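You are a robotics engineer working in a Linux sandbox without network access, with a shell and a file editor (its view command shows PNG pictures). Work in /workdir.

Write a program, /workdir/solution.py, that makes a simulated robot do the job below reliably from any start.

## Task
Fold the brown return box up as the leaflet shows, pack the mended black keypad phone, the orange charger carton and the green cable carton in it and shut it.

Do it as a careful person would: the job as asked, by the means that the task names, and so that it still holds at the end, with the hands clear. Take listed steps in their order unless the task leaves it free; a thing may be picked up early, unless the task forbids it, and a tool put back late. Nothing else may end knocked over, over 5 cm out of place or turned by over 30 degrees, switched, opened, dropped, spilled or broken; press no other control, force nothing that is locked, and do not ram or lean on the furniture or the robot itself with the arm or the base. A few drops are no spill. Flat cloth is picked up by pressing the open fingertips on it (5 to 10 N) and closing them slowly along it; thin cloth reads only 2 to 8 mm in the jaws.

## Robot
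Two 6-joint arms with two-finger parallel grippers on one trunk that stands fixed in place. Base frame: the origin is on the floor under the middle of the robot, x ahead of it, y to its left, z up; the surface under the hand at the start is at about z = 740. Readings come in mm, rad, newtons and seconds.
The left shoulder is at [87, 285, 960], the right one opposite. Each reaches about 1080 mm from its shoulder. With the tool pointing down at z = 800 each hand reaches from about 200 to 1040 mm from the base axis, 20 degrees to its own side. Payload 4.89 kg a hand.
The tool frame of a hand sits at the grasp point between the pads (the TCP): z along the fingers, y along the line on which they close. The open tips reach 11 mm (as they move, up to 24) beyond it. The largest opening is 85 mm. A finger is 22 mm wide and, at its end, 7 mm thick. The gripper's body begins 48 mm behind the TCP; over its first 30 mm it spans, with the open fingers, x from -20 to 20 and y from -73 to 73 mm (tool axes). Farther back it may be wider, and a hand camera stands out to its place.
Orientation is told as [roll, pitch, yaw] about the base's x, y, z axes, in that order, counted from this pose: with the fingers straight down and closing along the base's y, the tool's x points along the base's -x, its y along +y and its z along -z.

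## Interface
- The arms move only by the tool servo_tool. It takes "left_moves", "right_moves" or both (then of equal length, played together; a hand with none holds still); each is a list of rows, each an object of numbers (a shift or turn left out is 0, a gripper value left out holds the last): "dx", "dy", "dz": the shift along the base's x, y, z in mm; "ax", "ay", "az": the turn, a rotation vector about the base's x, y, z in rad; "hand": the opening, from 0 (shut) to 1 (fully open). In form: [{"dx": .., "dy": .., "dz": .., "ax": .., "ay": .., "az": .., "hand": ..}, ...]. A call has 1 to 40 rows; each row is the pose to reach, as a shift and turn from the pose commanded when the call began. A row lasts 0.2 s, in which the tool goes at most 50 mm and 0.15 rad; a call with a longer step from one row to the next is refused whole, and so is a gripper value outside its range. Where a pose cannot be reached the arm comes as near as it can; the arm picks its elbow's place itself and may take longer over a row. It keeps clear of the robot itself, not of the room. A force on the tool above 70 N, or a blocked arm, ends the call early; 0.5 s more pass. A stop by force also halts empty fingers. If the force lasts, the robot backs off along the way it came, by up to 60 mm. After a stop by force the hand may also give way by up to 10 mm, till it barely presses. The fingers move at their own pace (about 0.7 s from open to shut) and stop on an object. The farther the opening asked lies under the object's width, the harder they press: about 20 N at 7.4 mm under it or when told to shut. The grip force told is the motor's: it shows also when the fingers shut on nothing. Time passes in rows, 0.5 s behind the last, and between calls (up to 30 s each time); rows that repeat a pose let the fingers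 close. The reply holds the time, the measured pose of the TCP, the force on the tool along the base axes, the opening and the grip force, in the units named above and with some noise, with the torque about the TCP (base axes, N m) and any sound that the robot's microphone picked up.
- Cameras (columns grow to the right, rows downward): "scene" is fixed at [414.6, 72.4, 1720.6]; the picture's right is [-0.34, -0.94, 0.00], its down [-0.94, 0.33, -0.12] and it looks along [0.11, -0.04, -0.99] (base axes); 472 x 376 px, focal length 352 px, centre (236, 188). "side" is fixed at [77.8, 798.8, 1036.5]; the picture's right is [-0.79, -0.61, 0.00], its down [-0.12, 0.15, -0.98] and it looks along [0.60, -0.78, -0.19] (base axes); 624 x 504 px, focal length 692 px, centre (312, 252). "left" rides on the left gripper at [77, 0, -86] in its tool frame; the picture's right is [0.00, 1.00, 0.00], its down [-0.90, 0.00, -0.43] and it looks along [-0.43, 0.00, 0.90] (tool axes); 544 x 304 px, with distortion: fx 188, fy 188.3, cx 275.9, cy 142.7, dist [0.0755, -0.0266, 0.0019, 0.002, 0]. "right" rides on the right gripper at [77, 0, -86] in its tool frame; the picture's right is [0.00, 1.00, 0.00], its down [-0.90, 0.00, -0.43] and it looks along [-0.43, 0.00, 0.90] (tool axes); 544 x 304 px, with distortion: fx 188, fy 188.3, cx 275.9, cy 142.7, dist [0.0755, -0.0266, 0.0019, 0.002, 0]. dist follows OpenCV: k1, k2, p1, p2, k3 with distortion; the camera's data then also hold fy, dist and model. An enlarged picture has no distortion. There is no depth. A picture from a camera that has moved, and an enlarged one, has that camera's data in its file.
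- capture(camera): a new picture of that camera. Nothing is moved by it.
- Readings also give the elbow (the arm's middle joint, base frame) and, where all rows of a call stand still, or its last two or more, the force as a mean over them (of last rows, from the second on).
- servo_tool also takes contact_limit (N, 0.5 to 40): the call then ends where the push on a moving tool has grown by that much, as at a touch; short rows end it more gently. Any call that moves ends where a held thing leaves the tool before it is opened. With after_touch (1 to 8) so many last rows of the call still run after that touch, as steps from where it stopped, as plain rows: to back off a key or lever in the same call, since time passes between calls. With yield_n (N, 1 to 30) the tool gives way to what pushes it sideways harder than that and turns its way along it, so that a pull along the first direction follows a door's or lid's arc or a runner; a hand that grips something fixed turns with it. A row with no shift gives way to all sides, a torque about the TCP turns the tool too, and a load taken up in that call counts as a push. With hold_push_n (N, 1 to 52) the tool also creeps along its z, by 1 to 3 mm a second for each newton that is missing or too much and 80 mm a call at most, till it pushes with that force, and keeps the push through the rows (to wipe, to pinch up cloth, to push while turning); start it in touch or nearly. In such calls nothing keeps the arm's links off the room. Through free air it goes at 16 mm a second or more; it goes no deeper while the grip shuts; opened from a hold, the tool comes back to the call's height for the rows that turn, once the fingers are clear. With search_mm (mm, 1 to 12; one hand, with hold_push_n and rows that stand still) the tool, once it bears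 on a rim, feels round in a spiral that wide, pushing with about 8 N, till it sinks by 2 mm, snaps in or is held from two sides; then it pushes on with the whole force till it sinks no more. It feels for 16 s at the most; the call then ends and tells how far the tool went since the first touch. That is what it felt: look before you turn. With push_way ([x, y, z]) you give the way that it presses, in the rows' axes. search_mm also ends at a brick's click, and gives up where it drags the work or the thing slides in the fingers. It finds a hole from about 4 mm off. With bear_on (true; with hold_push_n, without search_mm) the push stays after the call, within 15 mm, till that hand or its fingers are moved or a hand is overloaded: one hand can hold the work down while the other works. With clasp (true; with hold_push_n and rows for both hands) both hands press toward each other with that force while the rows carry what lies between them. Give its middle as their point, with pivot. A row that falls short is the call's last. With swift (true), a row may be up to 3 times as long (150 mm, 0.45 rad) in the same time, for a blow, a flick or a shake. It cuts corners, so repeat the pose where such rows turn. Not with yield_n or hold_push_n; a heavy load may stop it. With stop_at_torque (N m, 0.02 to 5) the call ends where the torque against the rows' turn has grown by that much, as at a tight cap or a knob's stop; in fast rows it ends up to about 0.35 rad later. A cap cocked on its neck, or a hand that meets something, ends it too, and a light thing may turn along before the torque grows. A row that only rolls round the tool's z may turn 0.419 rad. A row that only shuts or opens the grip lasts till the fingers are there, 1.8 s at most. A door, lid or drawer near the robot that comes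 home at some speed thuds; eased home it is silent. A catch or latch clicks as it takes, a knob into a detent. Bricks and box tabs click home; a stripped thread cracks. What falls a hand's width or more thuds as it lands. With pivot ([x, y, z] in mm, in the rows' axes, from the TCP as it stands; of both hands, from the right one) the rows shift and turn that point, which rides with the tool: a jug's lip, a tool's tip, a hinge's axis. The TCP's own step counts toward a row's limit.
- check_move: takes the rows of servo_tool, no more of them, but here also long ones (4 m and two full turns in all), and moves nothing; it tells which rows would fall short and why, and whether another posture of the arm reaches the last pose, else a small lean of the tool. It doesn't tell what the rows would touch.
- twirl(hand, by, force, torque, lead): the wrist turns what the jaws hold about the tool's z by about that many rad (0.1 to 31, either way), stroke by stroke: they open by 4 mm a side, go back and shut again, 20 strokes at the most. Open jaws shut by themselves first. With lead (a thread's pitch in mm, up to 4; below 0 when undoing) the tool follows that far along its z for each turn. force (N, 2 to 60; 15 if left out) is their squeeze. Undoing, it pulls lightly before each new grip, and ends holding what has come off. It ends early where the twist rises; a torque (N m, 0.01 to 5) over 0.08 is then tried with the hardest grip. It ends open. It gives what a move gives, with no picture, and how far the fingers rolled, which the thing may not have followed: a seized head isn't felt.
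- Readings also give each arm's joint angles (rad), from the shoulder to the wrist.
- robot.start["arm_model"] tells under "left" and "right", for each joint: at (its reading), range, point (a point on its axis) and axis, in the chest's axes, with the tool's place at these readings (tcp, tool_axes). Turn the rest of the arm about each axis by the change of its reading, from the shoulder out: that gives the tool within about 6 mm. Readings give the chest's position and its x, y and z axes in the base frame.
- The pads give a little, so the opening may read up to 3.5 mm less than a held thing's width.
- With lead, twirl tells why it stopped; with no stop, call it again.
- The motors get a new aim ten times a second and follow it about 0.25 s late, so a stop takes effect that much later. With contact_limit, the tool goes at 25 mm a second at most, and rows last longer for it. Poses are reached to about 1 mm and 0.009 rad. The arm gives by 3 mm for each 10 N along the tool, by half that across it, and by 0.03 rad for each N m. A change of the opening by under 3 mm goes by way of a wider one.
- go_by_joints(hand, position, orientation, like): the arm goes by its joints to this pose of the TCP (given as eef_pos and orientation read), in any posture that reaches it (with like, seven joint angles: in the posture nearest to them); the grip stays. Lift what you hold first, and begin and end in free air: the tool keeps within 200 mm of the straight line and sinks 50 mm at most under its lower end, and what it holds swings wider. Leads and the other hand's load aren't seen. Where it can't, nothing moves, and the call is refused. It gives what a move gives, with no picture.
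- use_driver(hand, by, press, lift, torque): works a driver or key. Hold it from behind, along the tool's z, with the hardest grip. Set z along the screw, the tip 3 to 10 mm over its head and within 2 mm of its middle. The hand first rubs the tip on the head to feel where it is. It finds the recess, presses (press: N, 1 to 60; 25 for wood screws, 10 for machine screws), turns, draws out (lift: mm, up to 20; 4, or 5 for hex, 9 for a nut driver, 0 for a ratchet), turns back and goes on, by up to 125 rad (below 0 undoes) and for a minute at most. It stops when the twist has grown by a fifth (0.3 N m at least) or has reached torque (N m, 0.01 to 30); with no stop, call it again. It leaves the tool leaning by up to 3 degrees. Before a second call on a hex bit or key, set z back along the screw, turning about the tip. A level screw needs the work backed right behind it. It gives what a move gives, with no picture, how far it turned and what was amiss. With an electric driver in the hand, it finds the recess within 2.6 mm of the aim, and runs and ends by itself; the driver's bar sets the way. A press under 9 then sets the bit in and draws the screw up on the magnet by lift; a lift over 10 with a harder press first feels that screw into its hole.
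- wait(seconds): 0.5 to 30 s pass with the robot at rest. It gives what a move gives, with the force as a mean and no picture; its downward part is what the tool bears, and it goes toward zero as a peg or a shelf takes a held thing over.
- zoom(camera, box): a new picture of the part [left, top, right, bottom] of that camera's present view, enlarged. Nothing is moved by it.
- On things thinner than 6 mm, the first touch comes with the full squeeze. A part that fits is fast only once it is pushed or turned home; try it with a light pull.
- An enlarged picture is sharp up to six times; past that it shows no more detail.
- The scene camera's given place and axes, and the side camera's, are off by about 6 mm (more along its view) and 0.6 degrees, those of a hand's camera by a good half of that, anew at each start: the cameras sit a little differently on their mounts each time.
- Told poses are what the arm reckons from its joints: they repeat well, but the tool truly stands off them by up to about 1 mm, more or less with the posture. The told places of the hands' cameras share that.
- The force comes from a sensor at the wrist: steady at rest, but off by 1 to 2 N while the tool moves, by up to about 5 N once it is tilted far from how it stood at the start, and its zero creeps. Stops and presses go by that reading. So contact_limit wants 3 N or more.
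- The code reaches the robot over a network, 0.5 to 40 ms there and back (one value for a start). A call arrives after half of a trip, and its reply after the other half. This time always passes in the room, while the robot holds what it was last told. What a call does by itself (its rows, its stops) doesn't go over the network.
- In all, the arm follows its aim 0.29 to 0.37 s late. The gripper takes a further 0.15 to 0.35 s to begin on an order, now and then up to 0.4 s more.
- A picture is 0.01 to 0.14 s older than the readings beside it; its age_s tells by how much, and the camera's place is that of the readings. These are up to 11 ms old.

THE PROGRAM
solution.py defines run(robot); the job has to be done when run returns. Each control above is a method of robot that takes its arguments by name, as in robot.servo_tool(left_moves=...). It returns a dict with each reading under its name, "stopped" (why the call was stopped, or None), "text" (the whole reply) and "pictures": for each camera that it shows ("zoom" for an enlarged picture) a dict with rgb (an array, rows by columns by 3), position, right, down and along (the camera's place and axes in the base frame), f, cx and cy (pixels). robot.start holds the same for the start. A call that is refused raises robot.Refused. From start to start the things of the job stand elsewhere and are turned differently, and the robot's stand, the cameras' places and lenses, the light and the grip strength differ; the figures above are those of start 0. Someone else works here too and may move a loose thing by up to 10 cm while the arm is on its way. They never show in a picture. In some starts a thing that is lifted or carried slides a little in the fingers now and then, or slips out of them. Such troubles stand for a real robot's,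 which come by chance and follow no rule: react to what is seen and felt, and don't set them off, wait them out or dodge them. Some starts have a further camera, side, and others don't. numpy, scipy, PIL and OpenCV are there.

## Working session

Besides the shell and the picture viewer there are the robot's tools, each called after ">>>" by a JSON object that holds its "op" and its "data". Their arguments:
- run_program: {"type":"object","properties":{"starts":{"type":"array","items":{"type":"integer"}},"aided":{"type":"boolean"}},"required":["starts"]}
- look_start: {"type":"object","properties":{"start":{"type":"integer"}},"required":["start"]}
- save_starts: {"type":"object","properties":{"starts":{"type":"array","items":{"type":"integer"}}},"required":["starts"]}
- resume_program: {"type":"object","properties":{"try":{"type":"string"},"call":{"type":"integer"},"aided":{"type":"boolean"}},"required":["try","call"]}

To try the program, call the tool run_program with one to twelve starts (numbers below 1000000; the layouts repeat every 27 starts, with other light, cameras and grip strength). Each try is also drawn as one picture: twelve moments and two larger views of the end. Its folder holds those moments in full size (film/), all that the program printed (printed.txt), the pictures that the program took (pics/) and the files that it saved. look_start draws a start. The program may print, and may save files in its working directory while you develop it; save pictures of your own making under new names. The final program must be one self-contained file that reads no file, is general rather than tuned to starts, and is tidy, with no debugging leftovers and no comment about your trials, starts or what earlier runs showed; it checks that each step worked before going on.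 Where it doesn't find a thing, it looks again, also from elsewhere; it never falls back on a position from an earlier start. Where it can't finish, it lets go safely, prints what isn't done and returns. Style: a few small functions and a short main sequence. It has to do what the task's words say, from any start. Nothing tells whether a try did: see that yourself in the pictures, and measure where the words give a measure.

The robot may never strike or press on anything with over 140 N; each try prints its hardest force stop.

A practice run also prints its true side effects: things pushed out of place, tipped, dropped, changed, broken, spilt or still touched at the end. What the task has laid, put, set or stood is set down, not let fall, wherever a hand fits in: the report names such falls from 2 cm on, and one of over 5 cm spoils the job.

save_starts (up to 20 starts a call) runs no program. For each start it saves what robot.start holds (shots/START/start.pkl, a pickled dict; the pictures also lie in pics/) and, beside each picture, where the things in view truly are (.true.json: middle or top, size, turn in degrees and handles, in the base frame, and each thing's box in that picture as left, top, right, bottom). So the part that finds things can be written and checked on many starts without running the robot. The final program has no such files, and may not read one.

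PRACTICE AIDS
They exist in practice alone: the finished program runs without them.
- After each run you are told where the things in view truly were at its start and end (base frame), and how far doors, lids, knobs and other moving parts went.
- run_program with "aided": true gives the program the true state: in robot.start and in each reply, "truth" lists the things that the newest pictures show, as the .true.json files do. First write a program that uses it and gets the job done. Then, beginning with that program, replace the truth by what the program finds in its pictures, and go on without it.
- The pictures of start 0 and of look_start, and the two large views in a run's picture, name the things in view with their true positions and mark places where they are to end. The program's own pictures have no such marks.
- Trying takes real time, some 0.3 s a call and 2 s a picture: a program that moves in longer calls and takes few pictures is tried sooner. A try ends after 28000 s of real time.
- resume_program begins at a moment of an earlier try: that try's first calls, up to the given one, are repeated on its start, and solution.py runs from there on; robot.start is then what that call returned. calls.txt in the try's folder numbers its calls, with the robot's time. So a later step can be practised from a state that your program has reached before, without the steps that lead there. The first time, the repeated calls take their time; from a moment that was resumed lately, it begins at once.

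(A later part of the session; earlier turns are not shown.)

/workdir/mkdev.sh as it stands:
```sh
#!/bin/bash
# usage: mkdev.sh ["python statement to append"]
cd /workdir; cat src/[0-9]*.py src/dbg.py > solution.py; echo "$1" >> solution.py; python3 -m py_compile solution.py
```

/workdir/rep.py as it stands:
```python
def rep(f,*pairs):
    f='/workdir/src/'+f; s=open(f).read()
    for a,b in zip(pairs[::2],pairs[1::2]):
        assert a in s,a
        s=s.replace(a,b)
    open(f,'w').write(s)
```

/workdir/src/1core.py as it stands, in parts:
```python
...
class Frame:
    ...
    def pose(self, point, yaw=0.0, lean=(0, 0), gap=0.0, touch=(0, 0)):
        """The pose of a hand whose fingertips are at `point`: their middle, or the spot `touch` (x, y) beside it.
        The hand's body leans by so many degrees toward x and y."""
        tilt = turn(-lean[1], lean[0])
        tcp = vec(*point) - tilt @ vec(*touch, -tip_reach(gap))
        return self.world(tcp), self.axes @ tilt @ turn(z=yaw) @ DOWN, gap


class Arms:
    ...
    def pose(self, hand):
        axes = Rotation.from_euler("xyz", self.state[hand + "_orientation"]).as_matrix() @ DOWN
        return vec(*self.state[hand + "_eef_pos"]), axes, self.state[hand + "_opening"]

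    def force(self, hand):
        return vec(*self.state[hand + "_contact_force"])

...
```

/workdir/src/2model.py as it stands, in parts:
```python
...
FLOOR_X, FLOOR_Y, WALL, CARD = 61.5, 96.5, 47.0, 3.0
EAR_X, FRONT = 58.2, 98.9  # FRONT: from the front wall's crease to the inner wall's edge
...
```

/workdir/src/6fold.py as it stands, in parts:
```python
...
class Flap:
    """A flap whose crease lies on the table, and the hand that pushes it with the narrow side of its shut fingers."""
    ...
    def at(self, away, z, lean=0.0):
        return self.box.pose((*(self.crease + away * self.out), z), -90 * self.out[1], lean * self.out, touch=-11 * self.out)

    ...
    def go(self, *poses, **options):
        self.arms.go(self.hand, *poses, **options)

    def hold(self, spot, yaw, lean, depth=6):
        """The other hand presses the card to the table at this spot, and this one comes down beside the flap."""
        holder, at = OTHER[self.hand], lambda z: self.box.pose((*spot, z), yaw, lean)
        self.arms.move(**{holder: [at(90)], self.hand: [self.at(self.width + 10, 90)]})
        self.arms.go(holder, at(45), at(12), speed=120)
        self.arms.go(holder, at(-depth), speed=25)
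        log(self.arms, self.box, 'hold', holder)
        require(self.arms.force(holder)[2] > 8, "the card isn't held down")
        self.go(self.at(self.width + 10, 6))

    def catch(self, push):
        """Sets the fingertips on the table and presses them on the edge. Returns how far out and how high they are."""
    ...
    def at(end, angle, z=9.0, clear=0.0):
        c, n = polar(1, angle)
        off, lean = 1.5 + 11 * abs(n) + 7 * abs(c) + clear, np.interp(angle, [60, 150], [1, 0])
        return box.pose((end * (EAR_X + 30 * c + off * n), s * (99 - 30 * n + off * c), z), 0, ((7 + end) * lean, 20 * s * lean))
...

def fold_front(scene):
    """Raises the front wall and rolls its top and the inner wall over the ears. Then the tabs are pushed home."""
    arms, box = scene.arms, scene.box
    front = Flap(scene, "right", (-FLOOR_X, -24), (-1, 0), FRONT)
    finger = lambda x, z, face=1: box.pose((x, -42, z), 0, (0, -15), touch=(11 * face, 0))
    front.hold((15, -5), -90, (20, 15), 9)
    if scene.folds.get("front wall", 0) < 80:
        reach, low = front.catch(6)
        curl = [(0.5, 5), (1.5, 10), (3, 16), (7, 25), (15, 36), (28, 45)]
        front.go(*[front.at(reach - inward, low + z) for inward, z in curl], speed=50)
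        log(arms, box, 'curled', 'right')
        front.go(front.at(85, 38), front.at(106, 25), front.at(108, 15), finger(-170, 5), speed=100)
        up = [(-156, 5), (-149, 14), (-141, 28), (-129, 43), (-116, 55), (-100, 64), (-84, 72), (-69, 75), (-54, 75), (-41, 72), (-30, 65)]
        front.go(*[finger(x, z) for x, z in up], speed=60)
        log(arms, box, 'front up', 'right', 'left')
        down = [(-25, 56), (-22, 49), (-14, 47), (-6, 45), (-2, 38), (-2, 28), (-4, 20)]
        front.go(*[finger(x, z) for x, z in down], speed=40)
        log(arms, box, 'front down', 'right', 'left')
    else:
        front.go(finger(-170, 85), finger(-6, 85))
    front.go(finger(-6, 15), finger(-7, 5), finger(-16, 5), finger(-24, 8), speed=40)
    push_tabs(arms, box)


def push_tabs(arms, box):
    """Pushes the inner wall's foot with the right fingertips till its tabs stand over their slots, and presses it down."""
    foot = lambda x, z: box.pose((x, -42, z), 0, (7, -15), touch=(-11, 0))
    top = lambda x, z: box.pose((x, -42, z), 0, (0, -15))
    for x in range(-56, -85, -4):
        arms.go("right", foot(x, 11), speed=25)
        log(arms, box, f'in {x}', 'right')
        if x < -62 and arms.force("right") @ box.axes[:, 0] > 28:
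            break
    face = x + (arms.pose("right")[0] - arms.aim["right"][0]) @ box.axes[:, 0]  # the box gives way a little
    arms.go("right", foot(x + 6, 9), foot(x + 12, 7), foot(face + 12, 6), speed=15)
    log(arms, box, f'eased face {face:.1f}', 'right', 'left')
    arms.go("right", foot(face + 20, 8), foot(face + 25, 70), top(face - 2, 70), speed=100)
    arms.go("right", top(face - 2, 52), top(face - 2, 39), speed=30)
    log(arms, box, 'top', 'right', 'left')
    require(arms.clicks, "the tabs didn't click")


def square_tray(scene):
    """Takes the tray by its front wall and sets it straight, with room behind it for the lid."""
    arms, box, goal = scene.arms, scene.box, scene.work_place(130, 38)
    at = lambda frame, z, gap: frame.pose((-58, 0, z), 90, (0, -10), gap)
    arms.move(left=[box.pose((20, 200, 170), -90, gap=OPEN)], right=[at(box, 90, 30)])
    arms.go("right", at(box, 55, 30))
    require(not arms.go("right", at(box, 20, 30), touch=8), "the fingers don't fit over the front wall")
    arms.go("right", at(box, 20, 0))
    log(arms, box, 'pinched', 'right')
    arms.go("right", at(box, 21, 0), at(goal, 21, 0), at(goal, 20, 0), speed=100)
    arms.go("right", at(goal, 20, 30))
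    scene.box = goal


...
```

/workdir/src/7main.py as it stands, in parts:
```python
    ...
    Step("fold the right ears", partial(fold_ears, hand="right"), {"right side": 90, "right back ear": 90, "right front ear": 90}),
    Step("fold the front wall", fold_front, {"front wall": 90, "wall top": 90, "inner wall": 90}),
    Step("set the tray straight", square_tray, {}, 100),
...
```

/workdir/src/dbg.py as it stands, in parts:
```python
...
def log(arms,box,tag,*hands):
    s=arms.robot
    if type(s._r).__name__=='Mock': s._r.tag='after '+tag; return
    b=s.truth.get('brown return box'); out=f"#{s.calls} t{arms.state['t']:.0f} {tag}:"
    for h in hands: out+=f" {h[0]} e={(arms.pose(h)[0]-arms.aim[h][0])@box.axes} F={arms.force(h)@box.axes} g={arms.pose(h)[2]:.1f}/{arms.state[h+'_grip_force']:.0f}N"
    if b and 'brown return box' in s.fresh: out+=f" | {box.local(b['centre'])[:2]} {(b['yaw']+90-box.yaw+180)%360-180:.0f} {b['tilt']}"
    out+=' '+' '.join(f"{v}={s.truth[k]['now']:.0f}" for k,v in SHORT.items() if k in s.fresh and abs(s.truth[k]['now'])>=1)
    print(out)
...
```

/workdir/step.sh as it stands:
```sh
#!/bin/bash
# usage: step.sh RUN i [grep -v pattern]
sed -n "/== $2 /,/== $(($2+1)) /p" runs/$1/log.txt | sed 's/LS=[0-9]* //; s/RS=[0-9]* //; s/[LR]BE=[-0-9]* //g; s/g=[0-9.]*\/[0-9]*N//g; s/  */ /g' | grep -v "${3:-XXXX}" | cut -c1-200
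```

```bash
cd /workdir && for f in runs/05[1-7]_*/log.txt runs/04[3-9]_*/log.txt; do grep -H -B1 'STOP' $f | cut -c1-170 | grep -v '^--' ; done | head -70; grep -h 'hold:' runs/055_start{2,6,11}/log.txt | cut -c1-70 | head -14
```

```text
runs/051_start19/log.txt-#51 t71 hold: r e=[ 0.   0.5 11.7] F=[-5.3 -2.2 24.8] g=0.0/18N | [0.2 0.2] 0 0 LS=1 RS=90 RFE=-37 RBE=-37
runs/051_start19/log.txt:   STOP stopped in row 3 (left hand): the force on the tool passed its limit at 70 N (the readings are from after the stop); the commanded pose i
runs/051_start19/log.txt-#60 t81 hold: r e=[ 1.   0.8 11.7] F=[-3.1 -3.6 27.7] g=0.0/18N | [0.7 0.7] 0 0 LS=1 RS=90 RFE=-37 RBE=-37
runs/051_start19/log.txt:   STOP stopped in row 3 (left hand): the force on the tool passed its limit at 70 N (the readings are from after the stop); the commanded pose i
runs/051_start19/log.txt-#69 t92 hold: r e=[ 0.3  0.3 11.7] F=[-5.3 -4.7 28.1] g=0.0/18N | [0.1 0.1] 0 0 LS=1 RS=90 RFE=-37 RBE=-37
runs/051_start19/log.txt:   STOP stopped in row 3 (left hand): the force on the tool passed its limit at 70 N (the readings are from after the stop); the commanded pose i
runs/051_start24/log.txt-#232 t384 gripped: r e=[-0.4 -0.7  0.3] F=[0.5 0.9 0.2] g=44.0/40N | [-266.3  160.8] 34 0 LS=90 RS=90 LFE=90 RFE=90 LBE=85 RBE=91 BW=12 LID=2 FL=
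runs/051_start24/log.txt:   STOP stopped in row 10 (right hand): the held thing left the tool; the commanded pose is now the measured one
runs/054_start15/log.txt-== 0 fold the right side  call 32 t 40 real 64
runs/054_start15/log.txt:   STOP stopped in row 7 (left hand): the force on the tool passed its limit at 70 N (the readings are from after the stop); the commanded pose i
runs/054_start20/log.txt-== 0 fold the right side  call 66 t 105 real 141
runs/054_start20/log.txt:   STOP stopped in row 7 (left hand): the force on the tool passed its limit at 70 N (the readings are from after the stop); the commanded pose i
runs/055_start11/log.txt-#256 t424 gripped: r e=[ 0.8 -0.3  0.6] F=[-0.3  1.1  0.2] g=44.1/20N | [-349.7   -5.8] 67 0 LS=90 RS=90 LFE=90 RFE=90 LBE=87 RBE=90 LW=92 RW=92
runs/055_start11/log.txt:   STOP stopped in row 13 (right hand): the held thing left the tool; the commanded pose is now the measured one
runs/055_start13/log.txt-#133 t218 in -68: r e=[9.  0.4 3.2] F=[25.3  7.7  1.2] g=0.0/15N | [-4.  -0.6] -3 0 LS=90 RS=90 LFE=90 RFE=90 LBE=86 RBE=86 FW=90 WT=70 IW=109
runs/055_start13/log.txt:   STOP stopped in row 1 (left hand): the force on the tool passed its limit at 70 N (the readings are from after the stop); the commanded pose i
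runs/057_start2/log.txt-== 4 fold the front wall  call 5 t 234 real 7
runs/057_start2/log.txt:   STOP stopped in row 5 (left hand): the force on the tool passed its limit at 78 N (the readings are from after the stop); the commanded pose is
#46 t65 hold: l e=[-0.2 -0.3 12.3] F=[-6.7 -0.2 33.5] g=0.0/31N | [-1.
#65 t95 hold: r e=[-0.7  0.1 11.7] F=[-5.9 -3.6 29.2] g=0.0/31N | [-0.
#84 t126 hold: r e=[-0.   0.4 11.8] F=[-5.9 -3.5 29.5] g=0.0/30N | [-1
#102 t160 hold: l e=[ 0.6 -0.3 11.9] F=[-7.3 -0.8 32.9] g=0.0/31N | [-
#120 t196 hold: l e=[ 0.9 -0.4 14.5] F=[-5.8 -0.1 39.1] g=0.0/31N | [-
#145 t241 hold: l e=[ 0.3 -0.1 14.4] F=[-9.4 -0.9 39.2] g=0.0/31N | [-
#160 t262 hold: l e=[ 0.4 -0.  14.3] F=[-9.3 -0.3 39.5] g=0.0/31N | [-
#35 t44 hold: l e=[ 0.3 -0.2 11.8] F=[-7.2 -3.2 34.9] g=0.0/31N | [0.9
#54 t75 hold: r e=[-0.3  0.1 11.9] F=[-5.9 -3.5 25. ] g=0.0/31N | [1.1
#73 t105 hold: r e=[ 0.3  0.3 11.9] F=[-5.5 -3.8 25.6] g=0.0/31N | [0.
#91 t138 hold: l e=[ 0.9  0.3 11.7] F=[-6.6 -3.5 34.7] g=0.0/31N | [0.
#109 t175 hold: l e=[ 0.7 -0.3 13.9] F=[-8.4 -3.2 41.4] g=0.0/31N | [ 
#134 t217 hold: l e=[ 1.1 -0.4 13.9] F=[-5.8 -3.8 40.6] g=0.0/31N | [ 
#149 t237 hold: l e=[ 1.1 -0.5 13.8] F=[-4.9 -3.4 40.1] g=0.0/31N | [ 
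```

```bash
cd /workdir && cat > /tmp/e.py <<'EOF'
from rep import rep
s=open('src/6fold.py').read()
a=s.index('def fold_front(scene):'); b=s.index('def push_tabs(')
new='''def fold_front(scene):
    """Raises the front wall and rolls its top and the inner wall over the ears. Then the tabs are pushed home."""
    arms, box = scene.arms, scene.box
    wall, top, inner = (scene.folds.get(name, 0) for name in ("front wall", "wall top", "inner wall"))
    front = Flap(scene, "right", (-FLOOR_X, -24), (-1, 0), FRONT)
    along = lambda *points: [box.pose((x, -42, z), 0, (0, -15), touch=(11, 0)) for x, z in points]
    front.hold((15, -5), -90, (20, 15), 9)
    if wall + top + inner < 15:
        reach, low = front.catch(6)
        curl = [(0.5, 5), (1.5, 10), (3, 16), (7, 25), (15, 36), (28, 45)]
        front.go(*[front.at(reach - inward, low + z) for inward, z in curl], speed=50)
        log(arms, box, 'curled', 'right')
        front.go(front.at(85, 38), front.at(106, 25), front.at(108, 15), *along((-170, 5)), speed=100)
    else:
        front.go(*along((-175, 95), (-6, 95)))
    if wall + top + inner >= 15 and wall < 80:  # it has sprung open, and is unrolled first
        front.go(*along((-6, 38), (-6, 38), (-88, 36), (-108, 24), (-123, 5), (-175, 5)), speed=60)
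        log(arms, box, 'unrolled', 'right', 'left')
    if wall < 80:
        front.go(*along((-156, 5), (-149, 14), (-141, 28), (-129, 43), (-116, 55), (-100, 64), (-84, 72), (-69, 75),
                        (-54, 75), (-41, 72), (-30, 65)), speed=60)
        log(arms, box, 'front up', 'right', 'left')
        front.go(*along((-25, 56), (-22, 49), (-14, 47), (-6, 45), (-2, 38), (-2, 28), (-4, 20)), speed=40)
        log(arms, box, 'front down', 'right', 'left')
    front.go(*along((-6, 15), (-7, 5), (-16, 5), (-24, 8)), speed=40)
    push_tabs(arms, box)


'''
open('src/6fold.py','w').write(s[:a]+new+s[b:])
rep('6fold.py',"self.arms.go(holder, at(-depth), speed=25)","self.arms.go(holder, *map(at, (9, 7, 5, 3, 0, -depth)), speed=25)")
EOF
python3 /tmp/e.py; ./mkdev.sh "RESUME=('055_start2',4); LAST=4
def PRE(scene):
    scene.arms.aim={h:(*scene.arms.pose(h)[:2],0) for h in SIDE}; scene.arms.let_go(); scene.look(STEPS[4].creases,0)"
```

```text
(no output)
```

>>> {"op": "resume_program", "data": {"try": "057_start2", "call": 147, "aided": true}}

```text
start 2: the program ran to its end; ended at 392 s after 82 calls; force stops 1, the hardest at 78 N; side effects: none; picture: runs/058_start2/film.png
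truly, at the start (base frame, mm): brown return box middle [371.0, 53.0, 741.0], turned -69.0 degrees; mended black keypad phone middle [296.0, -238.0, 748.0], turned 96.0 degrees; brown return box inside top [372.0, 54.0, 743.0], turned -69.0 degrees; orange charger carton middle [500.0, -204.0, 752.0], turned -134.0 degrees; green cable carton middle [547.0, -108.0, 749.0], turned 3.0 degrees; brown return box lid middle [525.0, 113.0, 741.0], turned to -0.0 degrees (shut 90.0, open 0.0); brown return box lid flap middle [595.0, 141.0, 741.0], turned to 0.0 degrees (shut 90.0, open 0.0); brown return box right lid wing middle [567.0, 13.0, 741.0], turned to 0.0 degrees (shut 90.0, open 0.0); brown return box back wall middle [450.0, 84.0, 741.0], turned to -0.0 degrees (shut 90.0, open 0.0); brown return box right back ear middle [493.0, -28.0, 741.0], turned to 0.0 degrees (shut 90.0, open 0.0); brown return box left lid wing middle [487.0, 216.0, 741.0], turned to 0.0 degrees (shut 90.0, open 0.0); brown return box left back ear middle [406.0, 196.0, 741.0], turned to 0.0 degrees (shut 90.0, open 0.0); brown return box right side middle [414.0, -59.0, 741.0], turned to 0.0 degrees (shut 90.0, open 0.0); green bench cloth middle [574.0, -476.0, 765.0], its own corners [[494.0, -461.0, 755.0], [492.0, -536.0, 745.0], [538.0, -518.0, 767.0], [599.0, -366.0, 741.0]], 22% lying open; box folding leaflet middle [849.0, 20.0, 873.0], turned -90.0 degrees; brown return box left side middle [327.0, 165.0, 741.0], turned to 0.0 degrees (shut 90.0, open 0.0)
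truly, at the end (base frame, mm): brown return box middle [443.0, 87.0, 741.0], turned -93.0 degrees; mended black keypad phone middle [296.0, -238.0, 748.0], turned 96.0 degrees; brown return box inside top [444.0, 87.0, 743.0], turned -93.0 degrees; orange charger carton middle [500.0, -204.0, 752.0], turned -134.0 degrees; green cable carton middle [551.0, -145.0, 749.0], turned 44.0 degrees; brown return box left side middle [448.0, 185.0, 765.0], turned to 86.0 degrees (shut 90.0, open 0.0); brown return box right side middle [437.0, -13.0, 765.0], turned to 81.8 degrees (shut 90.0, open 0.0); brown return box right back ear middle [499.0, 10.0, 768.0], turned to 85.2 degrees (shut 90.0, open 0.0); brown return box left front ear middle [385.0, 159.0, 767.0], turned to 83.0 degrees (shut 90.0, open 0.0); brown return box left back ear middle [506.0, 155.0, 767.0], turned to 85.8 degrees (shut 90.0, open 0.0); brown return box right front ear middle [368.0, 17.0, 769.0], turned to 64.5 degrees (shut 90.0, open 0.0); brown return box inner wall middle [324.0, 93.0, 780.0], turned to 37.5 degrees (shut 90.0, open 0.0); brown return box front wall middle [358.0, 91.0, 747.0], turned to 14.2 degrees (shut 90.0, open 0.0); brown return box wall top middle [333.0, 92.0, 755.0], turned to 24.0 degrees (shut 90.0, open 0.0); brown return box back wall middle [528.0, 82.0, 742.0], turned to 0.0 degrees (shut 90.0, open 0.0); brown return box right lid wing middle [605.0, -31.0, 742.0], turned to 0.1 degrees (shut 90.0, open 0.0)
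truly, parts that move: brown return box lid turns from 90 (shut) to 0 (open) degrees: -0 at the start, -0.1 to -0 on the way, -0.1 at the end; brown return box lid flap turns from 90 (shut) to 0 (open) degrees: 0 at the start, 0 to 0 on the way, 0 at the end; brown return box right lid wing turns from 90 (shut) to 0 (open) degrees: 0 at the start, 0 to 0.1 on the way, 0.1 at the end; brown return box back wall turns from 90 (shut) to 0 (open) degrees: -0 at the start, -0 to 0.2 on the way, 0 at the end; brown return box right back ear turns from 90 (shut) to 0 (open) degrees: 0 at the start, 0 to 85.3 on the way, 85.2 at the end; brown return box left lid wing turns from 90 (shut) to 0 (open) degrees: 0 at the start, 0 to 0 on the way, 0 at the end; brown return box left back ear turns from 90 (shut) to 0 (open) degrees: 0 at the start, 0 to 85.9 on the way, 85.8 at the end; brown return box right side turns from 90 (shut) to 0 (open) degrees: 0 at the start, 0 to 90.3 on the way, 81.8 at the end
```

```bash
cd /workdir && ./step.sh 058_start2 4
```

```text
== 4 fold the front wall call 7 t 256 real 19
#10 t263 hold: l e=[ 0.2 -0.1 14.2] F=[-9.4 -0.3 40.1] | [-0.7 -0.4] -0 0 LFE=88 RFE=88 FW=51 WT=53 IW=64
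#13 t271 unrolled: r e=[-0.9 -0.5 0.2] F=[ 0.9 -0.7 -0.3] l e=[ 0.5 -0. 14.2] F=[-9. 0.2 40.5] | [-0.7 -0.4] -0 0 LFE=83 RFE=65 FW=16 WT=14 IW=27
#14 t276 front up: r e=[-1.6 -0.3 0.3] F=[-0.4 -0.8 1.8] l e=[ 0.7 -0.1 14.3] F=[-8.6 -0.2 39.6] | [-0.7 -0.4] -0 0 LFE=84 RFE=80 FW=46 WT=46 IW=61
#15 t279 front down: r e=[-0.4 -0.5 0.4] F=[ 0.4 -0.3 0.2] l e=[ 0.9 -0. 14.5] F=[-8.5 -0.2 39.5] | [-0.7 -0.4] -0 0 LFE=85 RFE=85 FW=27 WT=26 IW=40
#17 t282 in -56: r e=[-0.9 -0.3 -0.1] F=[ 0.8 -0.3 -0.3] | [-0.7 -0.4] -0 0 LFE=85 RFE=85 FW=27 WT=26 IW=40
#18 t283 in -60: r e=[-0.7 -0.6 0.5] F=[ 1.2 -0.3 -0.2] | [-0.7 -0.4] -0 0 LFE=85 RFE=85 FW=27 WT=26 IW=40
#19 t284 in -64: r e=[-1.3 -0. 0.4] F=[ 1.6 -0. 0. ] | [-0.7 -0.4] -0 0 LFE=85 RFE=80 FW=24 WT=25 IW=40
#20 t285 in -68: r e=[-0.9 -0.1 0.3] F=[2.9 0.2 1.9] | [ 0.3 -0.4] -0 0 LFE=84 RFE=76 FW=20 WT=25 IW=40
#21 t286 in -72: r e=[-0.4 -0.5 0.3] F=[ 3.6 -0.5 2.2] | [ 0.3 -0.4] -0 0 LFE=83 RFE=71 FW=14 WT=25 IW=40
#22 t287 in -76: r e=[-0.1 -1.1 0.8] F=[ 3.9 -1. 2.4] | [ 0.3 -0.4] -0 0 LFE=83 RFE=63 FW=10 WT=25 IW=40
#23 t288 in -80: r e=[-0.2 -0.3 0.9] F=[ 4. -0.5 2.6] | [ 0.3 -0.4] -0 0 LFE=83 RFE=56 FW=6 WT=25 IW=39
#24 t288 in -84: r e=[-0.4 -0.8 1.3] F=[3.5 0.2 2.1] | [ 0.3 -0.4] -0 0 LFE=83 RFE=51 FW=5 WT=25 IW=39
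#25 t291 eased face -84.4: r e=[-2.3 0.3 4. ] F=[-4.2 3.2 12.6] l e=[ 1.3 -0.1 14.5] F=[-6.6 -0.4 39.1] | [ 0.3 -0.4] -0 0 LFE=83 RFE=57 FW=4 WT=25 IW=39
#27 t295 top: r e=[-0.7 0.3 1. ] F=[-1.1 1.3 3.9] l e=[ 1.4 -0.1 14.5] F=[-6.9 -0.2 39.6] | [ 0.3 -0.4] -0 0 LFE=83 RFE=60 FW=11 WT=25 IW=39
trouble: the tabs didn't click
 fit 0.93 [441.7 86.7] -2.8 err [0.7 0.7] 0.2 tilt 0 FW=15(14) IW=90(39) WT=-27(25)
#35 t308 hold: l e=[ 0.7 -0.1 14.3] F=[-8.8 -0.3 40.2] | [-0.7 -0.7] -0 0 LFE=83 RFE=60 FW=14 WT=25 IW=39
#38 t316 unrolled: r e=[-0.6 -0.4 -0.5] F=[ 0.8 -0.6 0. ] l e=[ 0.9 -0.2 14.3] F=[-7.1 0.9 39.8] | [-0.7 -0.7] -0 0 LFE=83 RFE=65 FW=14 WT=13 IW=26
#39 t321 front up: r e=[-0.8 -0.1 0.2] F=[ 0.3 -0.8 -0.3] l e=[ 1.1 -0. 14.4] F=[-6.4 -2.2 40. ] | [-0.7 -0.7] -0 0 LFE=83 RFE=79 FW=26 WT=25 IW=39
#40 t324 front down: r e=[-0.9 0. 0.3] F=[ 0.5 -0.4 0.4] l e=[ 1.1 -0. 14.4] F=[-6. -1.7 39.8] | [-0.7 -0.7] -0 0 LFE=83 RFE=79 FW=26 WT=25 IW=39
#42 t327 in -56: r e=[-1.2 -0.5 -0.4] F=[ 1. -0.3 -0.5] | [-0.7 -0.7] -0 0 LFE=83 RFE=79 FW=26 WT=25 IW=39
#43 t328 in -60: r e=[-0.7 -0.5 0.1] F=[ 1.1 -0.1 0.1] | [-0.7 -0.7] -0 0 LFE=83 RFE=79 FW=26 WT=25 IW=39
#44 t329 in -64: r e=[-1. -0.4 -0.2] F=[ 1.3 0.2 -0.1] | [-0.7 -0.7] -0 0 LFE=83 RFE=79 FW=26 WT=25 IW=39
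#45 t330 in -68: r e=[-0.6 -0.4 0.2] F=[1.1 0.2 0.2] | [-0.7 -0.7] -0 0 LFE=83 RFE=71 FW=26 WT=25 IW=39
#46 t330 in -72: r e=[-0.9 -0.5 -0.3] F=[ 1.1 -0.2 0.4] | [-0.7 -0.7] -0 0 LFE=83 RFE=61 FW=25 WT=25 IW=39
#47 t331 in -76: r e=[-0.8 -0.6 0.1] F=[ 2. -0.4 -0.3] | [-0.7 -0.7] -0 0 LFE=83 RFE=53 FW=20 WT=25 IW=38
#48 t332 in -80: r e=[-1. -0.3 0.5] F=[ 1.9 -0.3 1.2] | [ 0.3 -0.6] -0 0 LFE=83 RFE=47 FW=17 WT=24 IW=38
#49 t333 in -84: r e=[-0.8 -0.3 0.5] F=[ 1.8 -0.2 1.9] | [ 0.3 -0.6] -0 0 LFE=83 RFE=42 FW=14 WT=24 IW=38
#50 t335 eased face -84.8: r e=[-0.7 -0.3 0.9] F=[1.8 0.2 1.5] l e=[ 1.4 -0. 14.3] F=[-5.6 -1.9 39.4] | [ 0.3 -0.6] -0 0 LFE=83 RFE=55 FW=15 WT=24 IW=38
#52 t340 top: r e=[-1.2 2.2 3.5] F=[-3.6 6.9 8. ] l e=[ 1.5 -0. 14.3] F=[-4.6 -2.2 38.9] | [ 0.3 -0.6] -0 0 LFE=83 RFE=64 FW=15 WT=24 IW=38
trouble: the tabs didn't click
 fit 0.90 [443. 86.9] -2.8 err [ 1. -0.1] 0.2 tilt 0 FW=15(15) IW=90(38) WT=-30(24)
#60 t352 hold: l e=[ 0.5 -0.2 14.3] F=[-9.4 -0.2 39.6] | [-1. 0.1] -0 0 LFE=83 RFE=65 FW=15 WT=24 IW=38
#63 t361 unrolled: r e=[-0.8 -0.6 -0.3] F=[ 0.4 -0.5 0.3] l e=[ 0.7 -0.3 14.3] F=[-6.8 0.8 39.7] | [-1. -0.9] -0 0 LFE=83 RFE=65 FW=14 WT=12 IW=25
#64 t366 front up: r e=[-1.1 -0.3 -0.1] F=[ 0.7 -0.7 0.4] l e=[ 0.8 -0.2 14.3] F=[-6.5 -2.4 39.2] | [-1. -0.9] -0 0 LFE=83 RFE=78 FW=25 WT=24 IW=38
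#65 t369 front down: r e=[-1.2 -0.6 0.1] F=[ 0.7 -0.5 -0.1] l e=[ 0.9 -0.2 14.3] F=[-6.3 -2. 39.5] | [-1. -0.9] -0 0 LFE=83 RFE=78 FW=25 WT=24 IW=38
#67 t373 in -56: r e=[ 0.1 -0.5 -0.5] F=[ 0.4 -0.3 -0.2] | [-1. 0.1] -0 0 LFE=83 RFE=78 FW=25 WT=24 IW=38
#68 t374 in -60: r e=[-0.3 -0.5 -0.6] F=[ 1. -0.3 -0.4] | [-1. 0.1] -0 0 LFE=83 RFE=78 FW=25 WT=24 IW=38
#69 t375 in -64: r e=[ 0.2 -0.7 -0.3] F=[ 0.8 -0.3 0.1] | [-1. 0.1] -0 0 LFE=83 RFE=78 FW=25 WT=24 IW=38
#70 t375 in -68: r e=[-0.2 -0.7 -0.3] F=[ 1. -0.2 -0.1] | [-1. 0.1] -0 0 LFE=83 RFE=73 FW=25 WT=24 IW=38
#71 t376 in -72: r e=[-0.1 -0.5 -0.5] F=[ 1.3 -0.2 -0.3] | [-1. 0.1] -0 0 LFE=83 RFE=63 FW=25 WT=24 IW=38
#72 t377 in -76: r e=[-0.5 -0.4 -0.5] F=[ 1.5 -0.4 1. ] | [-1. 0.1] -0 0 LFE=83 RFE=54 FW=20 WT=24 IW=38
#73 t378 in -80: r e=[-0. -0.5 -0.2] F=[2.2 0. 0. ] | [-1. 0.1] -0 0 LFE=83 RFE=49 FW=17 WT=24 IW=38
#74 t379 in -84: r e=[-0.5 -0.4 -0.2] F=[1.9 0.2 0.2] | [-1. 0.1] -0 0 LFE=83 RFE=42 FW=14 WT=24 IW=38
#75 t381 eased face -84.5: r e=[-0.3 -0. 0.7] F=[ 1.2 -0. 1.2] l e=[ 1.3 -0.4 14.4] F=[-6. -2.1 39.1] | [-0. 0.1] -0 0 LFE=83 RFE=58 FW=14 WT=24 IW=38
#77 t385 top: r e=[-1.6 2.2 2.2] F=[-2.7 6.3 7.1] l e=[ 1.4 -0.4 14.4] F=[-5.5 -2.5 38.5] | [-0. 0.1] -0 0 LFE=83 RFE=63 FW=14 WT=24 IW=38
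trouble: the tabs didn't click
 fit 0.91 [443.5 87.3] -2.9 err [0.4 0.3] 0.1 tilt 0 FW=15(14) IW=90(38) WT=-30(24)
not done: I couldn't fold the front wall
end: calls 82 t 391.8 real 307
```

```bash
cd /workdir && cat > /tmp/e.py <<'EOF'
from rep import rep
s=open('src/6fold.py').read()
a=s.index('def fold_front(scene):'); b=s.index('def push_tabs(')
new='''def fold_front(scene):
    """Raises the front wall and rolls its top and the inner wall over the ears. Then the tabs are pushed home."""
    arms, box = scene.arms, scene.box
    wall, top, inner = (scene.folds.get(name, 0) for name in ("front wall", "wall top", "inner wall"))
    front = Flap(scene, "right", (-FLOOR_X, -24), (-1, 0), FRONT)
    along = lambda *points: [box.pose((x, -42, z), 0, (0, -15), touch=(11, 0)) for x, z in points]
    front.hold((15, -5), -90, (20, 15), 9)
    if wall + top + inner < 15:
        reach, low = front.catch(6)
        curl = [(0.5, 5), (1.5, 10), (3, 16), (7, 25), (15, 36), (28, 45)]
        front.go(*[front.at(reach - inward, low + z) for inward, z in curl], speed=50)
        log(arms, box, 'curled', 'right')
        front.go(front.at(85, 38), front.at(106, 25), front.at(108, 15), *along((-170, 5)), speed=100)
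        front.go(*along((-156, 5), (-149, 14), (-141, 28), (-129, 43), (-116, 55), (-100, 64), (-84, 72), (-69, 75),
                        (-54, 75), (-41, 72), (-30, 65)), speed=60)
    else:
        front.go(*along((-175, 95), (-6, 95)))
        if wall < 80:  # it has sprung open: it is unrolled, and rolled again on a tighter way
            front.go(*along((-6, 38), (-6, 38), (-88, 36), (-108, 24), (-123, 5), (-175, 5)), speed=60)
            log(arms, box, 'unrolled', 'right', 'left')
            front.go(*along((-140, 8), (-120, 22), (-100, 40), (-80, 54)), speed=60)
            log(arms, box, 'half', 'right', 'left')
            front.go(*along((-57, 61), (-38, 60)), speed=60)
    log(arms, box, 'front up', 'right', 'left')
    front.go(*along((-25, 56), (-22, 49), (-14, 47), (-6, 45), (-2, 38), (-2, 28), (-4, 20)), speed=40)
    log(arms, box, 'front down', 'right', 'left')
    front.go(*along((-6, 15), (-7, 5), (-16, 5), (-24, 8)), speed=40)
    push_tabs(arms, box)


'''
open('src/6fold.py','w').write(s[:a]+new+s[b:])
EOF
python3 /tmp/e.py; ./mkdev.sh "RESUME=('055_start2',4); LAST=4
def PRE(scene):
    scene.arms.aim={h:(*scene.arms.pose(h)[:2],0) for h in SIDE}; scene.arms.let_go(); scene.look(STEPS[4].creases,0)
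_do=lambda scene,step:step.action(scene)"
```

```text
(no output)
```

>>> {"op": "resume_program", "data": {"try": "057_start2", "call": 147, "aided": true}}

```text
start 2: the program ran to its end; ended at 293 s after 25 calls; force stops 0; side effects: return box is still touched; return box right front ear is still touched; picture: runs/059_start2/film.png
truly, at the start (base frame, mm): brown return box middle [371.0, 53.0, 741.0], turned -69.0 degrees; mended black keypad phone middle [296.0, -238.0, 748.0], turned 96.0 degrees; brown return box inside top [372.0, 54.0, 743.0], turned -69.0 degrees; orange charger carton middle [500.0, -204.0, 752.0], turned -134.0 degrees; green cable carton middle [547.0, -108.0, 749.0], turned 3.0 degrees; brown return box lid middle [525.0, 113.0, 741.0], turned to -0.0 degrees (shut 90.0, open 0.0); brown return box lid flap middle [595.0, 141.0, 741.0], turned to 0.0 degrees (shut 90.0, open 0.0); brown return box right lid wing middle [567.0, 13.0, 741.0], turned to 0.0 degrees (shut 90.0, open 0.0); brown return box back wall middle [450.0, 84.0, 741.0], turned to -0.0 degrees (shut 90.0, open 0.0); brown return box right back ear middle [493.0, -28.0, 741.0], turned to 0.0 degrees (shut 90.0, open 0.0); brown return box left lid wing middle [487.0, 216.0, 741.0], turned to 0.0 degrees (shut 90.0, open 0.0); brown return box left back ear middle [406.0, 196.0, 741.0], turned to 0.0 degrees (shut 90.0, open 0.0); brown return box right side middle [414.0, -59.0, 741.0], turned to 0.0 degrees (shut 90.0, open 0.0); green bench cloth middle [574.0, -476.0, 765.0], its own corners [[494.0, -461.0, 755.0], [492.0, -536.0, 745.0], [538.0, -518.0, 767.0], [599.0, -366.0, 741.0]], 22% lying open; box folding leaflet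 middle [849.0, 20.0, 873.0], turned -90.0 degrees; brown return box left side middle [327.0, 165.0, 741.0], turned to 0.0 degrees (shut 90.0, open 0.0)
truly, at the end (base frame, mm): brown return box middle [437.0, 86.0, 741.0], turned -96.0 degrees; mended black keypad phone middle [296.0, -238.0, 748.0], turned 96.0 degrees; brown return box inside top [438.0, 86.0, 743.0], turned -96.0 degrees; orange charger carton middle [500.0, -204.0, 752.0], turned -134.0 degrees; green cable carton middle [551.0, -145.0, 749.0], turned 44.0 degrees; brown return box inner wall middle [351.0, 95.0, 797.0], turned to 63.7 degrees (shut 90.0, open 0.0); brown return box back wall middle [521.0, 77.0, 741.0], turned to 0.2 degrees (shut 90.0, open 0.0); brown return box wall top middle [339.0, 96.0, 776.0], turned to 21.3 degrees (shut 90.0, open 0.0); brown return box front wall middle [358.0, 94.0, 757.0], turned to 41.4 degrees (shut 90.0, open 0.0); brown return box left back ear middle [503.0, 150.0, 765.0], turned to 85.8 degrees (shut 90.0, open 0.0); brown return box right back ear middle [490.0, 10.0, 765.0], turned to 85.3 degrees (shut 90.0, open 0.0); brown return box right side middle [427.0, -10.0, 765.0], turned to 90.6 degrees (shut 90.0, open 0.0); brown return box left side middle [446.0, 182.0, 765.0], turned to 89.2 degrees (shut 90.0, open 0.0); brown return box left front ear middle [383.0, 159.0, 765.0], turned to 85.6 degrees (shut 90.0, open 0.0); brown return box lid middle [601.0, 69.0, 742.0], turned to -0.1 degrees (shut 90.0, open 0.0); brown return box left lid wing middle [615.0, 178.0, 742.0], turned to 0.0 degrees (shut 90.0, open 0.0)
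truly, parts that move: brown return box lid turns from 90 (shut) to 0 (open) degrees: -0 at the start, -0.1 to -0 on the way, -0.1 at the end; brown return box lid flap turns from 90 (shut) to 0 (open) degrees: 0 at the start, 0 to 0 on the way, 0 at the end; brown return box right lid wing turns from 90 (shut) to 0 (open) degrees: 0 at the start, 0 to 0.1 on the way, 0.1 at the end; brown return box back wall turns from 90 (shut) to 0 (open) degrees: -0 at the start, -0 to 0.2 on the way, 0.2 at the end; brown return box right back ear turns from 90 (shut) to 0 (open) degrees: 0 at the start, 0 to 85.3 on the way, 85.3 at the end; brown return box left lid wing turns from 90 (shut) to 0 (open) degrees: 0 at the start, 0 to 0 on the way, 0 at the end; brown return box left back ear turns from 90 (shut) to 0 (open) degrees: 0 at the start, 0 to 85.9 on the way, 85.8 at the end; brown return box right side turns from 90 (shut) to 0 (open) degrees: 0 at the start, 0 to 90.6 on the way, 90.6 at the end
```

```bash
cd /workdir && ./step.sh 059_start2 4
```

```text
== 4 fold the front wall call 7 t 256 real 13
#10 t263 hold: l e=[ 0.4 0.3 14.3] F=[-7.9 0. 40.4] | [-0.5 -0.5] -0 0 LFE=88 RFE=88 FW=51 WT=53 IW=64
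#13 t271 unrolled: r e=[-0.7 -0.1 -0.4] F=[ 0.7 -0.5 0.2] l e=[ 0.5 0.2 14.4] F=[-7.4 0.8 39.9] | [-0.5 -0.5] -0 0 LFE=83 RFE=65 FW=16 WT=13 IW=28
#14 t274 half: r e=[-1. -0.3 0. ] F=[-1.7 -0.3 -0.2] l e=[ 0.7 0.1 14.4] F=[-6.9 0.6 39.3] | [-0.5 -0.5] -0 0 LFE=87 RFE=83 FW=66 WT=26 IW=39
#15 t276 front up: r e=[-0.9 -0.3 1. ] F=[-1.3 -0.4 1.1] l e=[ 0.7 0.1 14.4] F=[-6.7 0.2 39.4] | [-0.5 -0.5] -0 0 LFE=89 RFE=90 FW=83 WT=38 IW=49
#16 t279 front down: r e=[-0.2 0.1 0.9] F=[ 1.1 -0.9 2.5] l e=[ 0.8 0.1 14.4] F=[-6.9 0.5 40. ] | [-0.5 -0.5] -0 0 LFE=89 RFE=89 FW=85 WT=59 IW=80
#18 t282 in -56: r e=[ 1.2 -0.1 -0.8] F=[ 9.4 0.4 -0.1] | [-0.5 -0.5] -0 0 LFE=90 RFE=90 FW=90 WT=64 IW=116
#19 t283 in -60: r e=[ 4.8 -0.2 -0.8] F=[17.2 -0.2 -0.3] | [-0.5 -0.5] -0 0 LFE=90 RFE=90 FW=90 WT=64 IW=116
#20 t284 in -64: r e=[ 6.3 0.4 -0.7] F=[22.3 3.6 0. ] | [-2.5 -0.5] -1 0 LFE=90 RFE=90 FW=90 WT=64 IW=116
#21 t284 in -68: r e=[ 7.8 1. -0.7] F=[25.4 2.7 -0.8] | [-4.5 -0.6] -2 0 LFE=90 RFE=90 FW=90 WT=64 IW=116
#22 t285 in -72: r e=[ 9.1 1.4 -0.9] F=[30.3 7.4 -2.5] | [-5.5 -0.7] -3 0 LFE=90 RFE=90 FW=90 WT=63 IW=116
#23 t288 eased face -62.9: r e=[-0.3 -0. 0.5] F=[ 2. -0.1 0.9] l e=[-3.3 -1.3 14.1] F=[-16.9 -4.1 42.6] | [-5.5 -0.7] -3 0 LFE=90 RFE=90 FW=89 WT=62 IW=105
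#25 t293 top: r e=[0.8 1.8 3.2] F=[0.3 0.9 8.6] l e=[-1.9 -1.2 14.2] F=[-13.6 -3.3 41.7] | [-3.5 -0.6] -3 0 LFE=86 RFE=87 FW=41 WT=21 IW=64
not done: the tabs didn't click
end: calls 25 t 293.1 real 105
```

```bash
cd /workdir && cat > /tmp/e.py <<'EOF'
from rep import rep
s=open('src/6fold.py').read()
a=s.index('def fold_front(scene):'); b=s.index('def push_tabs(')
new='''def fold_front(scene):
    """Raises the front wall and rolls its top and the inner wall over the ears. Then the tabs are pushed home."""
    arms, box, angle = scene.arms, scene.box, scene.folds.get("front wall", 0)
    front = Flap(scene, "right", (-FLOOR_X, -24), (-1, 0), FRONT)
    along = lambda *points: [box.pose((x, -42, z), 0, (0, -15), touch=(11, 0)) for x, z in points]
    front.hold((15, -5), -90, (20, 15), 9)
    if angle < 35:
        if scene.folds.get("inner wall", 0) < 15:
            reach, low = front.catch(6)
            curl = [(0.5, 5), (1.5, 10), (3, 16), (7, 25), (15, 36), (28, 45)]
            front.go(*[front.at(reach - inward, low + z) for inward, z in curl], speed=50)
            log(arms, box, 'curled', 'right')
            front.go(front.at(85, 38), front.at(106, 25), front.at(108, 15), *along((-170, 5)), speed=100)
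        front.go(*along((-156, 5), (-149, 14), (-141, 28), (-129, 43), (-116, 55), (-100, 64), (-84, 72), (-69, 75),
                        (-54, 75), (-41, 72), (-30, 65)), speed=60)
        log(arms, box, 'front up', 'right', 'left')
        front.go(*along((-25, 56), (-22, 49), (-14, 47), (-6, 45), (-2, 38), (-2, 28), (-4, 20)), speed=40)
    else:  # it has been rolled before, and needs only to be set up and pressed down
        front.go(*along((-110, 25), (-85, 40), (-66, 46)), speed=60)
        log(arms, box, 'set up', 'right', 'left')
        front.go(*along((-61, 50), (-55, 49), (-45, 47)), speed=40)
        log(arms, box, 'over', 'right', 'left')
        front.go(*along((-32, 47), (-26, 44)), speed=40)
        log(arms, box, 'beyond', 'right', 'left')
        front.go(*along((-18, 35), (-10, 20)), speed=40)
    log(arms, box, 'front down', 'right', 'left')
    front.go(*along((-6, 15), (-7, 5), (-16, 5), (-24, 8)), speed=40)
    push_tabs(arms, box)


'''
open('src/6fold.py','w').write(s[:a]+new+s[b:])
EOF
python3 /tmp/e.py; ./mkdev.sh "RESUME=('055_start2',4); LAST=4
def PRE(scene):
    scene.arms.aim={h:(*scene.arms.pose(h)[:2],0) for h in SIDE}; scene.arms.let_go(); scene.look(STEPS[4].creases,0)
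_do=lambda scene,step:step.action(scene)"
```

```text
(no output)
```

>>> {"op": "resume_program", "data": {"try": "057_start2", "call": 147, "aided": true}}

```text
start 2: the program ran to its end; ended at 271 s after 15 calls; force stops 1, the hardest at 79 N; side effects: return box is still touched; return box front is still touched; return box roll is still touched; picture: runs/060_start2/film.png
truly, at the start (base frame, mm): brown return box middle [371.0, 53.0, 741.0], turned -69.0 degrees; mended black keypad phone middle [296.0, -238.0, 748.0], turned 96.0 degrees; brown return box inside top [372.0, 54.0, 743.0], turned -69.0 degrees; orange charger carton middle [500.0, -204.0, 752.0], turned -134.0 degrees; green cable carton middle [547.0, -108.0, 749.0], turned 3.0 degrees; brown return box lid middle [525.0, 113.0, 741.0], turned to -0.0 degrees (shut 90.0, open 0.0); brown return box lid flap middle [595.0, 141.0, 741.0], turned to 0.0 degrees (shut 90.0, open 0.0); brown return box right lid wing middle [567.0, 13.0, 741.0], turned to 0.0 degrees (shut 90.0, open 0.0); brown return box back wall middle [450.0, 84.0, 741.0], turned to -0.0 degrees (shut 90.0, open 0.0); brown return box right back ear middle [493.0, -28.0, 741.0], turned to 0.0 degrees (shut 90.0, open 0.0); brown return box left lid wing middle [487.0, 216.0, 741.0], turned to 0.0 degrees (shut 90.0, open 0.0); brown return box left back ear middle [406.0, 196.0, 741.0], turned to 0.0 degrees (shut 90.0, open 0.0); brown return box right side middle [414.0, -59.0, 741.0], turned to 0.0 degrees (shut 90.0, open 0.0); green bench cloth middle [574.0, -476.0, 765.0], its own corners [[494.0, -461.0, 755.0], [492.0, -536.0, 745.0], [538.0, -518.0, 767.0], [599.0, -366.0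, 741.0]], 22% lying open; box folding leaflet middle [849.0, 20.0, 873.0], turned -90.0 degrees; brown return box left side middle [327.0, 165.0, 741.0], turned to 0.0 degrees (shut 90.0, open 0.0)
truly, at the end (base frame, mm): brown return box middle [465.0, 91.0, 741.0], turned -84.0 degrees; mended black keypad phone middle [296.0, -238.0, 748.0], turned 96.0 degrees; brown return box inside top [466.0, 92.0, 743.0], turned -84.0 degrees; orange charger carton middle [500.0, -204.0, 752.0], turned -134.0 degrees; green cable carton middle [551.0, -145.0, 749.0], turned 44.0 degrees; brown return box inner wall middle [432.0, 88.0, 785.0], turned to 51.1 degrees (shut 90.0, open 0.0); brown return box wall top middle [407.0, 85.0, 790.0], turned to 56.9 degrees (shut 90.0, open 0.0); brown return box front wall middle [404.0, 85.0, 765.0], turned to 90.6 degrees (shut 90.0, open 0.0); brown return box back wall middle [550.0, 100.0, 741.0], turned to 0.0 degrees (shut 90.0, open 0.0); brown return box right back ear middle [532.0, 28.0, 765.0], turned to 85.3 degrees (shut 90.0, open 0.0); brown return box left back ear middle [517.0, 167.0, 765.0], turned to 85.9 degrees (shut 90.0, open 0.0); brown return box right side middle [475.0, -5.0, 765.0], turned to 90.1 degrees (shut 90.0, open 0.0); brown return box left front ear middle [401.0, 152.0, 765.0], turned to 92.2 degrees (shut 90.0, open 0.0); brown return box left side middle [455.0, 187.0, 765.0], turned to 89.9 degrees (shut 90.0, open 0.0); brown return box lid middle [629.0, 108.0, 742.0], turned to -0.0 degrees (shut 90.0, open 0.0); brown return box right lid wing middle [643.0, 0.0, 742.0], turned to 0.1 degrees (shut 90.0, open 0.0)
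truly, parts that move: brown return box lid turns from 90 (shut) to 0 (open) degrees: -0 at the start, -0 to -0 on the way, -0 at the end; brown return box lid flap turns from 90 (shut) to 0 (open) degrees: 0 at the start, 0 to 0 on the way, 0 at the end; brown return box right lid wing turns from 90 (shut) to 0 (open) degrees: 0 at the start, 0 to 0.1 on the way, 0.1 at the end; brown return box back wall turns from 90 (shut) to 0 (open) degrees: -0 at the start, -0 to 0.2 on the way, 0 at the end; brown return box right back ear turns from 90 (shut) to 0 (open) degrees: 0 at the start, 0 to 85.3 on the way, 85.3 at the end; brown return box left lid wing turns from 90 (shut) to 0 (open) degrees: 0 at the start, 0 to 0 on the way, 0 at the end; brown return box left back ear turns from 90 (shut) to 0 (open) degrees: 0 at the start, 0 to 85.9 on the way, 85.9 at the end; brown return box right side turns from 90 (shut) to 0 (open) degrees: 0 at the start, 0 to 90.8 on the way, 90.1 at the end
```

```bash
cd /workdir && ./step.sh 060_start2 4
```

```text
== 4 fold the front wall call 7 t 256 real 13
#10 t263 hold: l e=[ 0.4 0.1 14.2] F=[-7.2 0.3 40.1] | [-1.1 0.3] -1 0 LFE=88 RFE=88 FW=51 WT=53 IW=64
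#12 t267 set up: r e=[-1.7 -0.8 -0.1] F=[-1.8 -1. -0.2] l e=[ 0.5 0.1 14.3] F=[-6.7 0.3 39.6] | [-1.1 -0.7] -1 0 LFE=89 RFE=89 FW=85 WT=53 IW=64
#13 t268 over: r e=[-7.8 -2.7 2. ] F=[-23.7 -7.8 9.2] l e=[ 6. 0.7 14.6] F=[ 8.9 2. 34.4] | [ 5.9 -0.2] 1 0 LFE=107 RFE=108 FW=91 WT=52 IW=59
#14 t270 beyond: r e=[-10.6 -4. 5.3] F=[-33.5 -14.3 19.2] l e=[ 9.4 1.7 14.7] F=[17.8 5.9 30.9] | [17.8 2.5] 6 0 LFE=109 RFE=110 FW=91 WT=54 IW=55
 STOP stopped in row 5 (right hand): the force on the tool passed its limit at 79 N (the readings are from after the stop); the commanded pose is now the measured one
not done: stopped in row 5 (right hand): the force on the tool passed its limit at 79 N (the readings are from after the stop); the commanded pose is now the measured one
end: calls 15 t 271.2 real 40
```

```bash
cd /workdir && cat > /tmp/e.py <<'EOF'
from rep import rep
s=open('src/6fold.py').read()
a=s.index('def fold_front(scene):'); b=s.index('def square_tray(')
new='''def across_front(box, *points, face=1, lean=0):
    """Poses of the right hand that bring its fingertips' far (1) or near (-1) edge to these points (x, z)."""
    return [box.pose((x, -42, z), 0, (lean, -15), touch=(11 * face, 0)) for x, z in points]


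def fold_front(scene):
    """Raises the front wall and rolls its top and the inner wall over the ears. Then the tabs are pushed home."""
    arms, box = scene.arms, scene.box
    front, along = Flap(scene, "right", (-FLOOR_X, -24), (-1, 0), FRONT), partial(across_front, box)
    front.hold((15, -5), -90, (20, 15), 9)
    if scene.folds.get("front wall", 0) > 35:
        return shut_front_again(arms, box)
    if scene.folds.get("inner wall", 0) < 15:
        reach, low = front.catch(6)
        curl = [(0.5, 5), (1.5, 10), (3, 16), (7, 25), (15, 36), (28, 45)]
        front.go(*[front.at(reach - inward, low + z) for inward, z in curl], speed=50)
        log(arms, box, 'curled', 'right')
        front.go(front.at(85, 38), front.at(106, 25), front.at(108, 15), *along((-170, 5)), speed=100)
    front.go(*along((-156, 5), (-149, 14), (-141, 28), (-129, 43), (-116, 55), (-100, 64), (-84, 72), (-69, 75),
                    (-54, 75), (-41, 72), (-30, 65)), speed=60)
    log(arms, box, 'front up', 'right', 'left')
    front.go(*along((-25, 56), (-22, 49), (-14, 47), (-6, 45), (-2, 38), (-2, 28), (-4, 20)), speed=40)
    log(arms, box, 'front down', 'right', 'left')
    front.go(*along((-6, 15), (-7, 5), (-16, 5), (-24, 8)), speed=40)
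    push_tabs(arms, box)


def push_tabs(arms, box):
    """Pushes the inner wall's foot till its tabs stand over their slots, and presses it down."""
    foot, top = partial(across_front, box, face=-1, lean=7), partial(across_front, box, face=0)
    for x in range(-56, -85, -4):
        arms.go("right", *foot((x, 11)), speed=25)
        log(arms, box, f'in {x}', 'right')
        if x < -62 and arms.force("right") @ box.axes[:, 0] > 28:
            break
    wall = x + (arms.pose("right")[0] - arms.aim["right"][0]) @ box.axes[:, 0]  # the box gives way a little
    arms.go("right", *foot((x + 6, 9), (x + 12, 7), (wall + 12, 6)), speed=15)
    log(arms, box, f'eased face {wall:.1f}', 'right', 'left')
    arms.go("right", *foot((wall + 20, 8), (wall + 25, 70)), *top((wall - 2, 70)), speed=100)
    arms.go("right", *top((wall - 2, 52), (wall - 2, 39)), speed=30)
    log(arms, box, 'top', 'right', 'left')


def shut_front_again(arms, box):
    """For a wall that is rolled but hasn't caught: the right hand sets it up and bears on it while the left pushes its foot in."""
    foot = lambda x, y, z: box.pose((x, y, z), -90, (20, 15))
    arms.go("right", *across_front(box, (-110, 25), (-85, 40), (-67, 46), (-65, 50), (-59, 53), (-55, 53), (-53, 47)), speed=40)
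    log(arms, box, 'set up', 'right', 'left')
    arms.go("left", foot(15, -5, 14), foot(0, 20, 14), foot(-30, 20, 14), speed=60)
    log(arms, box, 'near', 'right', 'left')
    arms.go("left", foot(-53, 20, 14), speed=20)
    log(arms, box, 'in', 'right', 'left')
    arms.go("right", *across_front(box, (-53, 39)), speed=15)
    log(arms, box, 'pressed', 'right', 'left')
    arms.go("left", foot(-25, 20, 14), speed=40)
    log(arms, box, 'left', 'right', 'left')


'''
open('src/6fold.py','w').write(s[:a]+new+s[b:])
rep('7main.py','''{"front wall": 90, "wall top": 90, "inner wall": 90}),''','''{"front wall": 90, "wall top": 90, "inner wall": 90}, check=lambda scene: scene.arms.clicks),''')
EOF
python3 /tmp/e.py; ./mkdev.sh "RESUME=('055_start2',4); LAST=4
def PRE(scene):
    scene.arms.aim={h:(*scene.arms.pose(h)[:2],0) for h in SIDE}; scene.arms.let_go(); scene.look(STEPS[4].creases,0)
_do=lambda scene,step:(step.action(scene),scene.arms.let_go(),scene.look(step.creases,0))"
```

```text
(no output)
```

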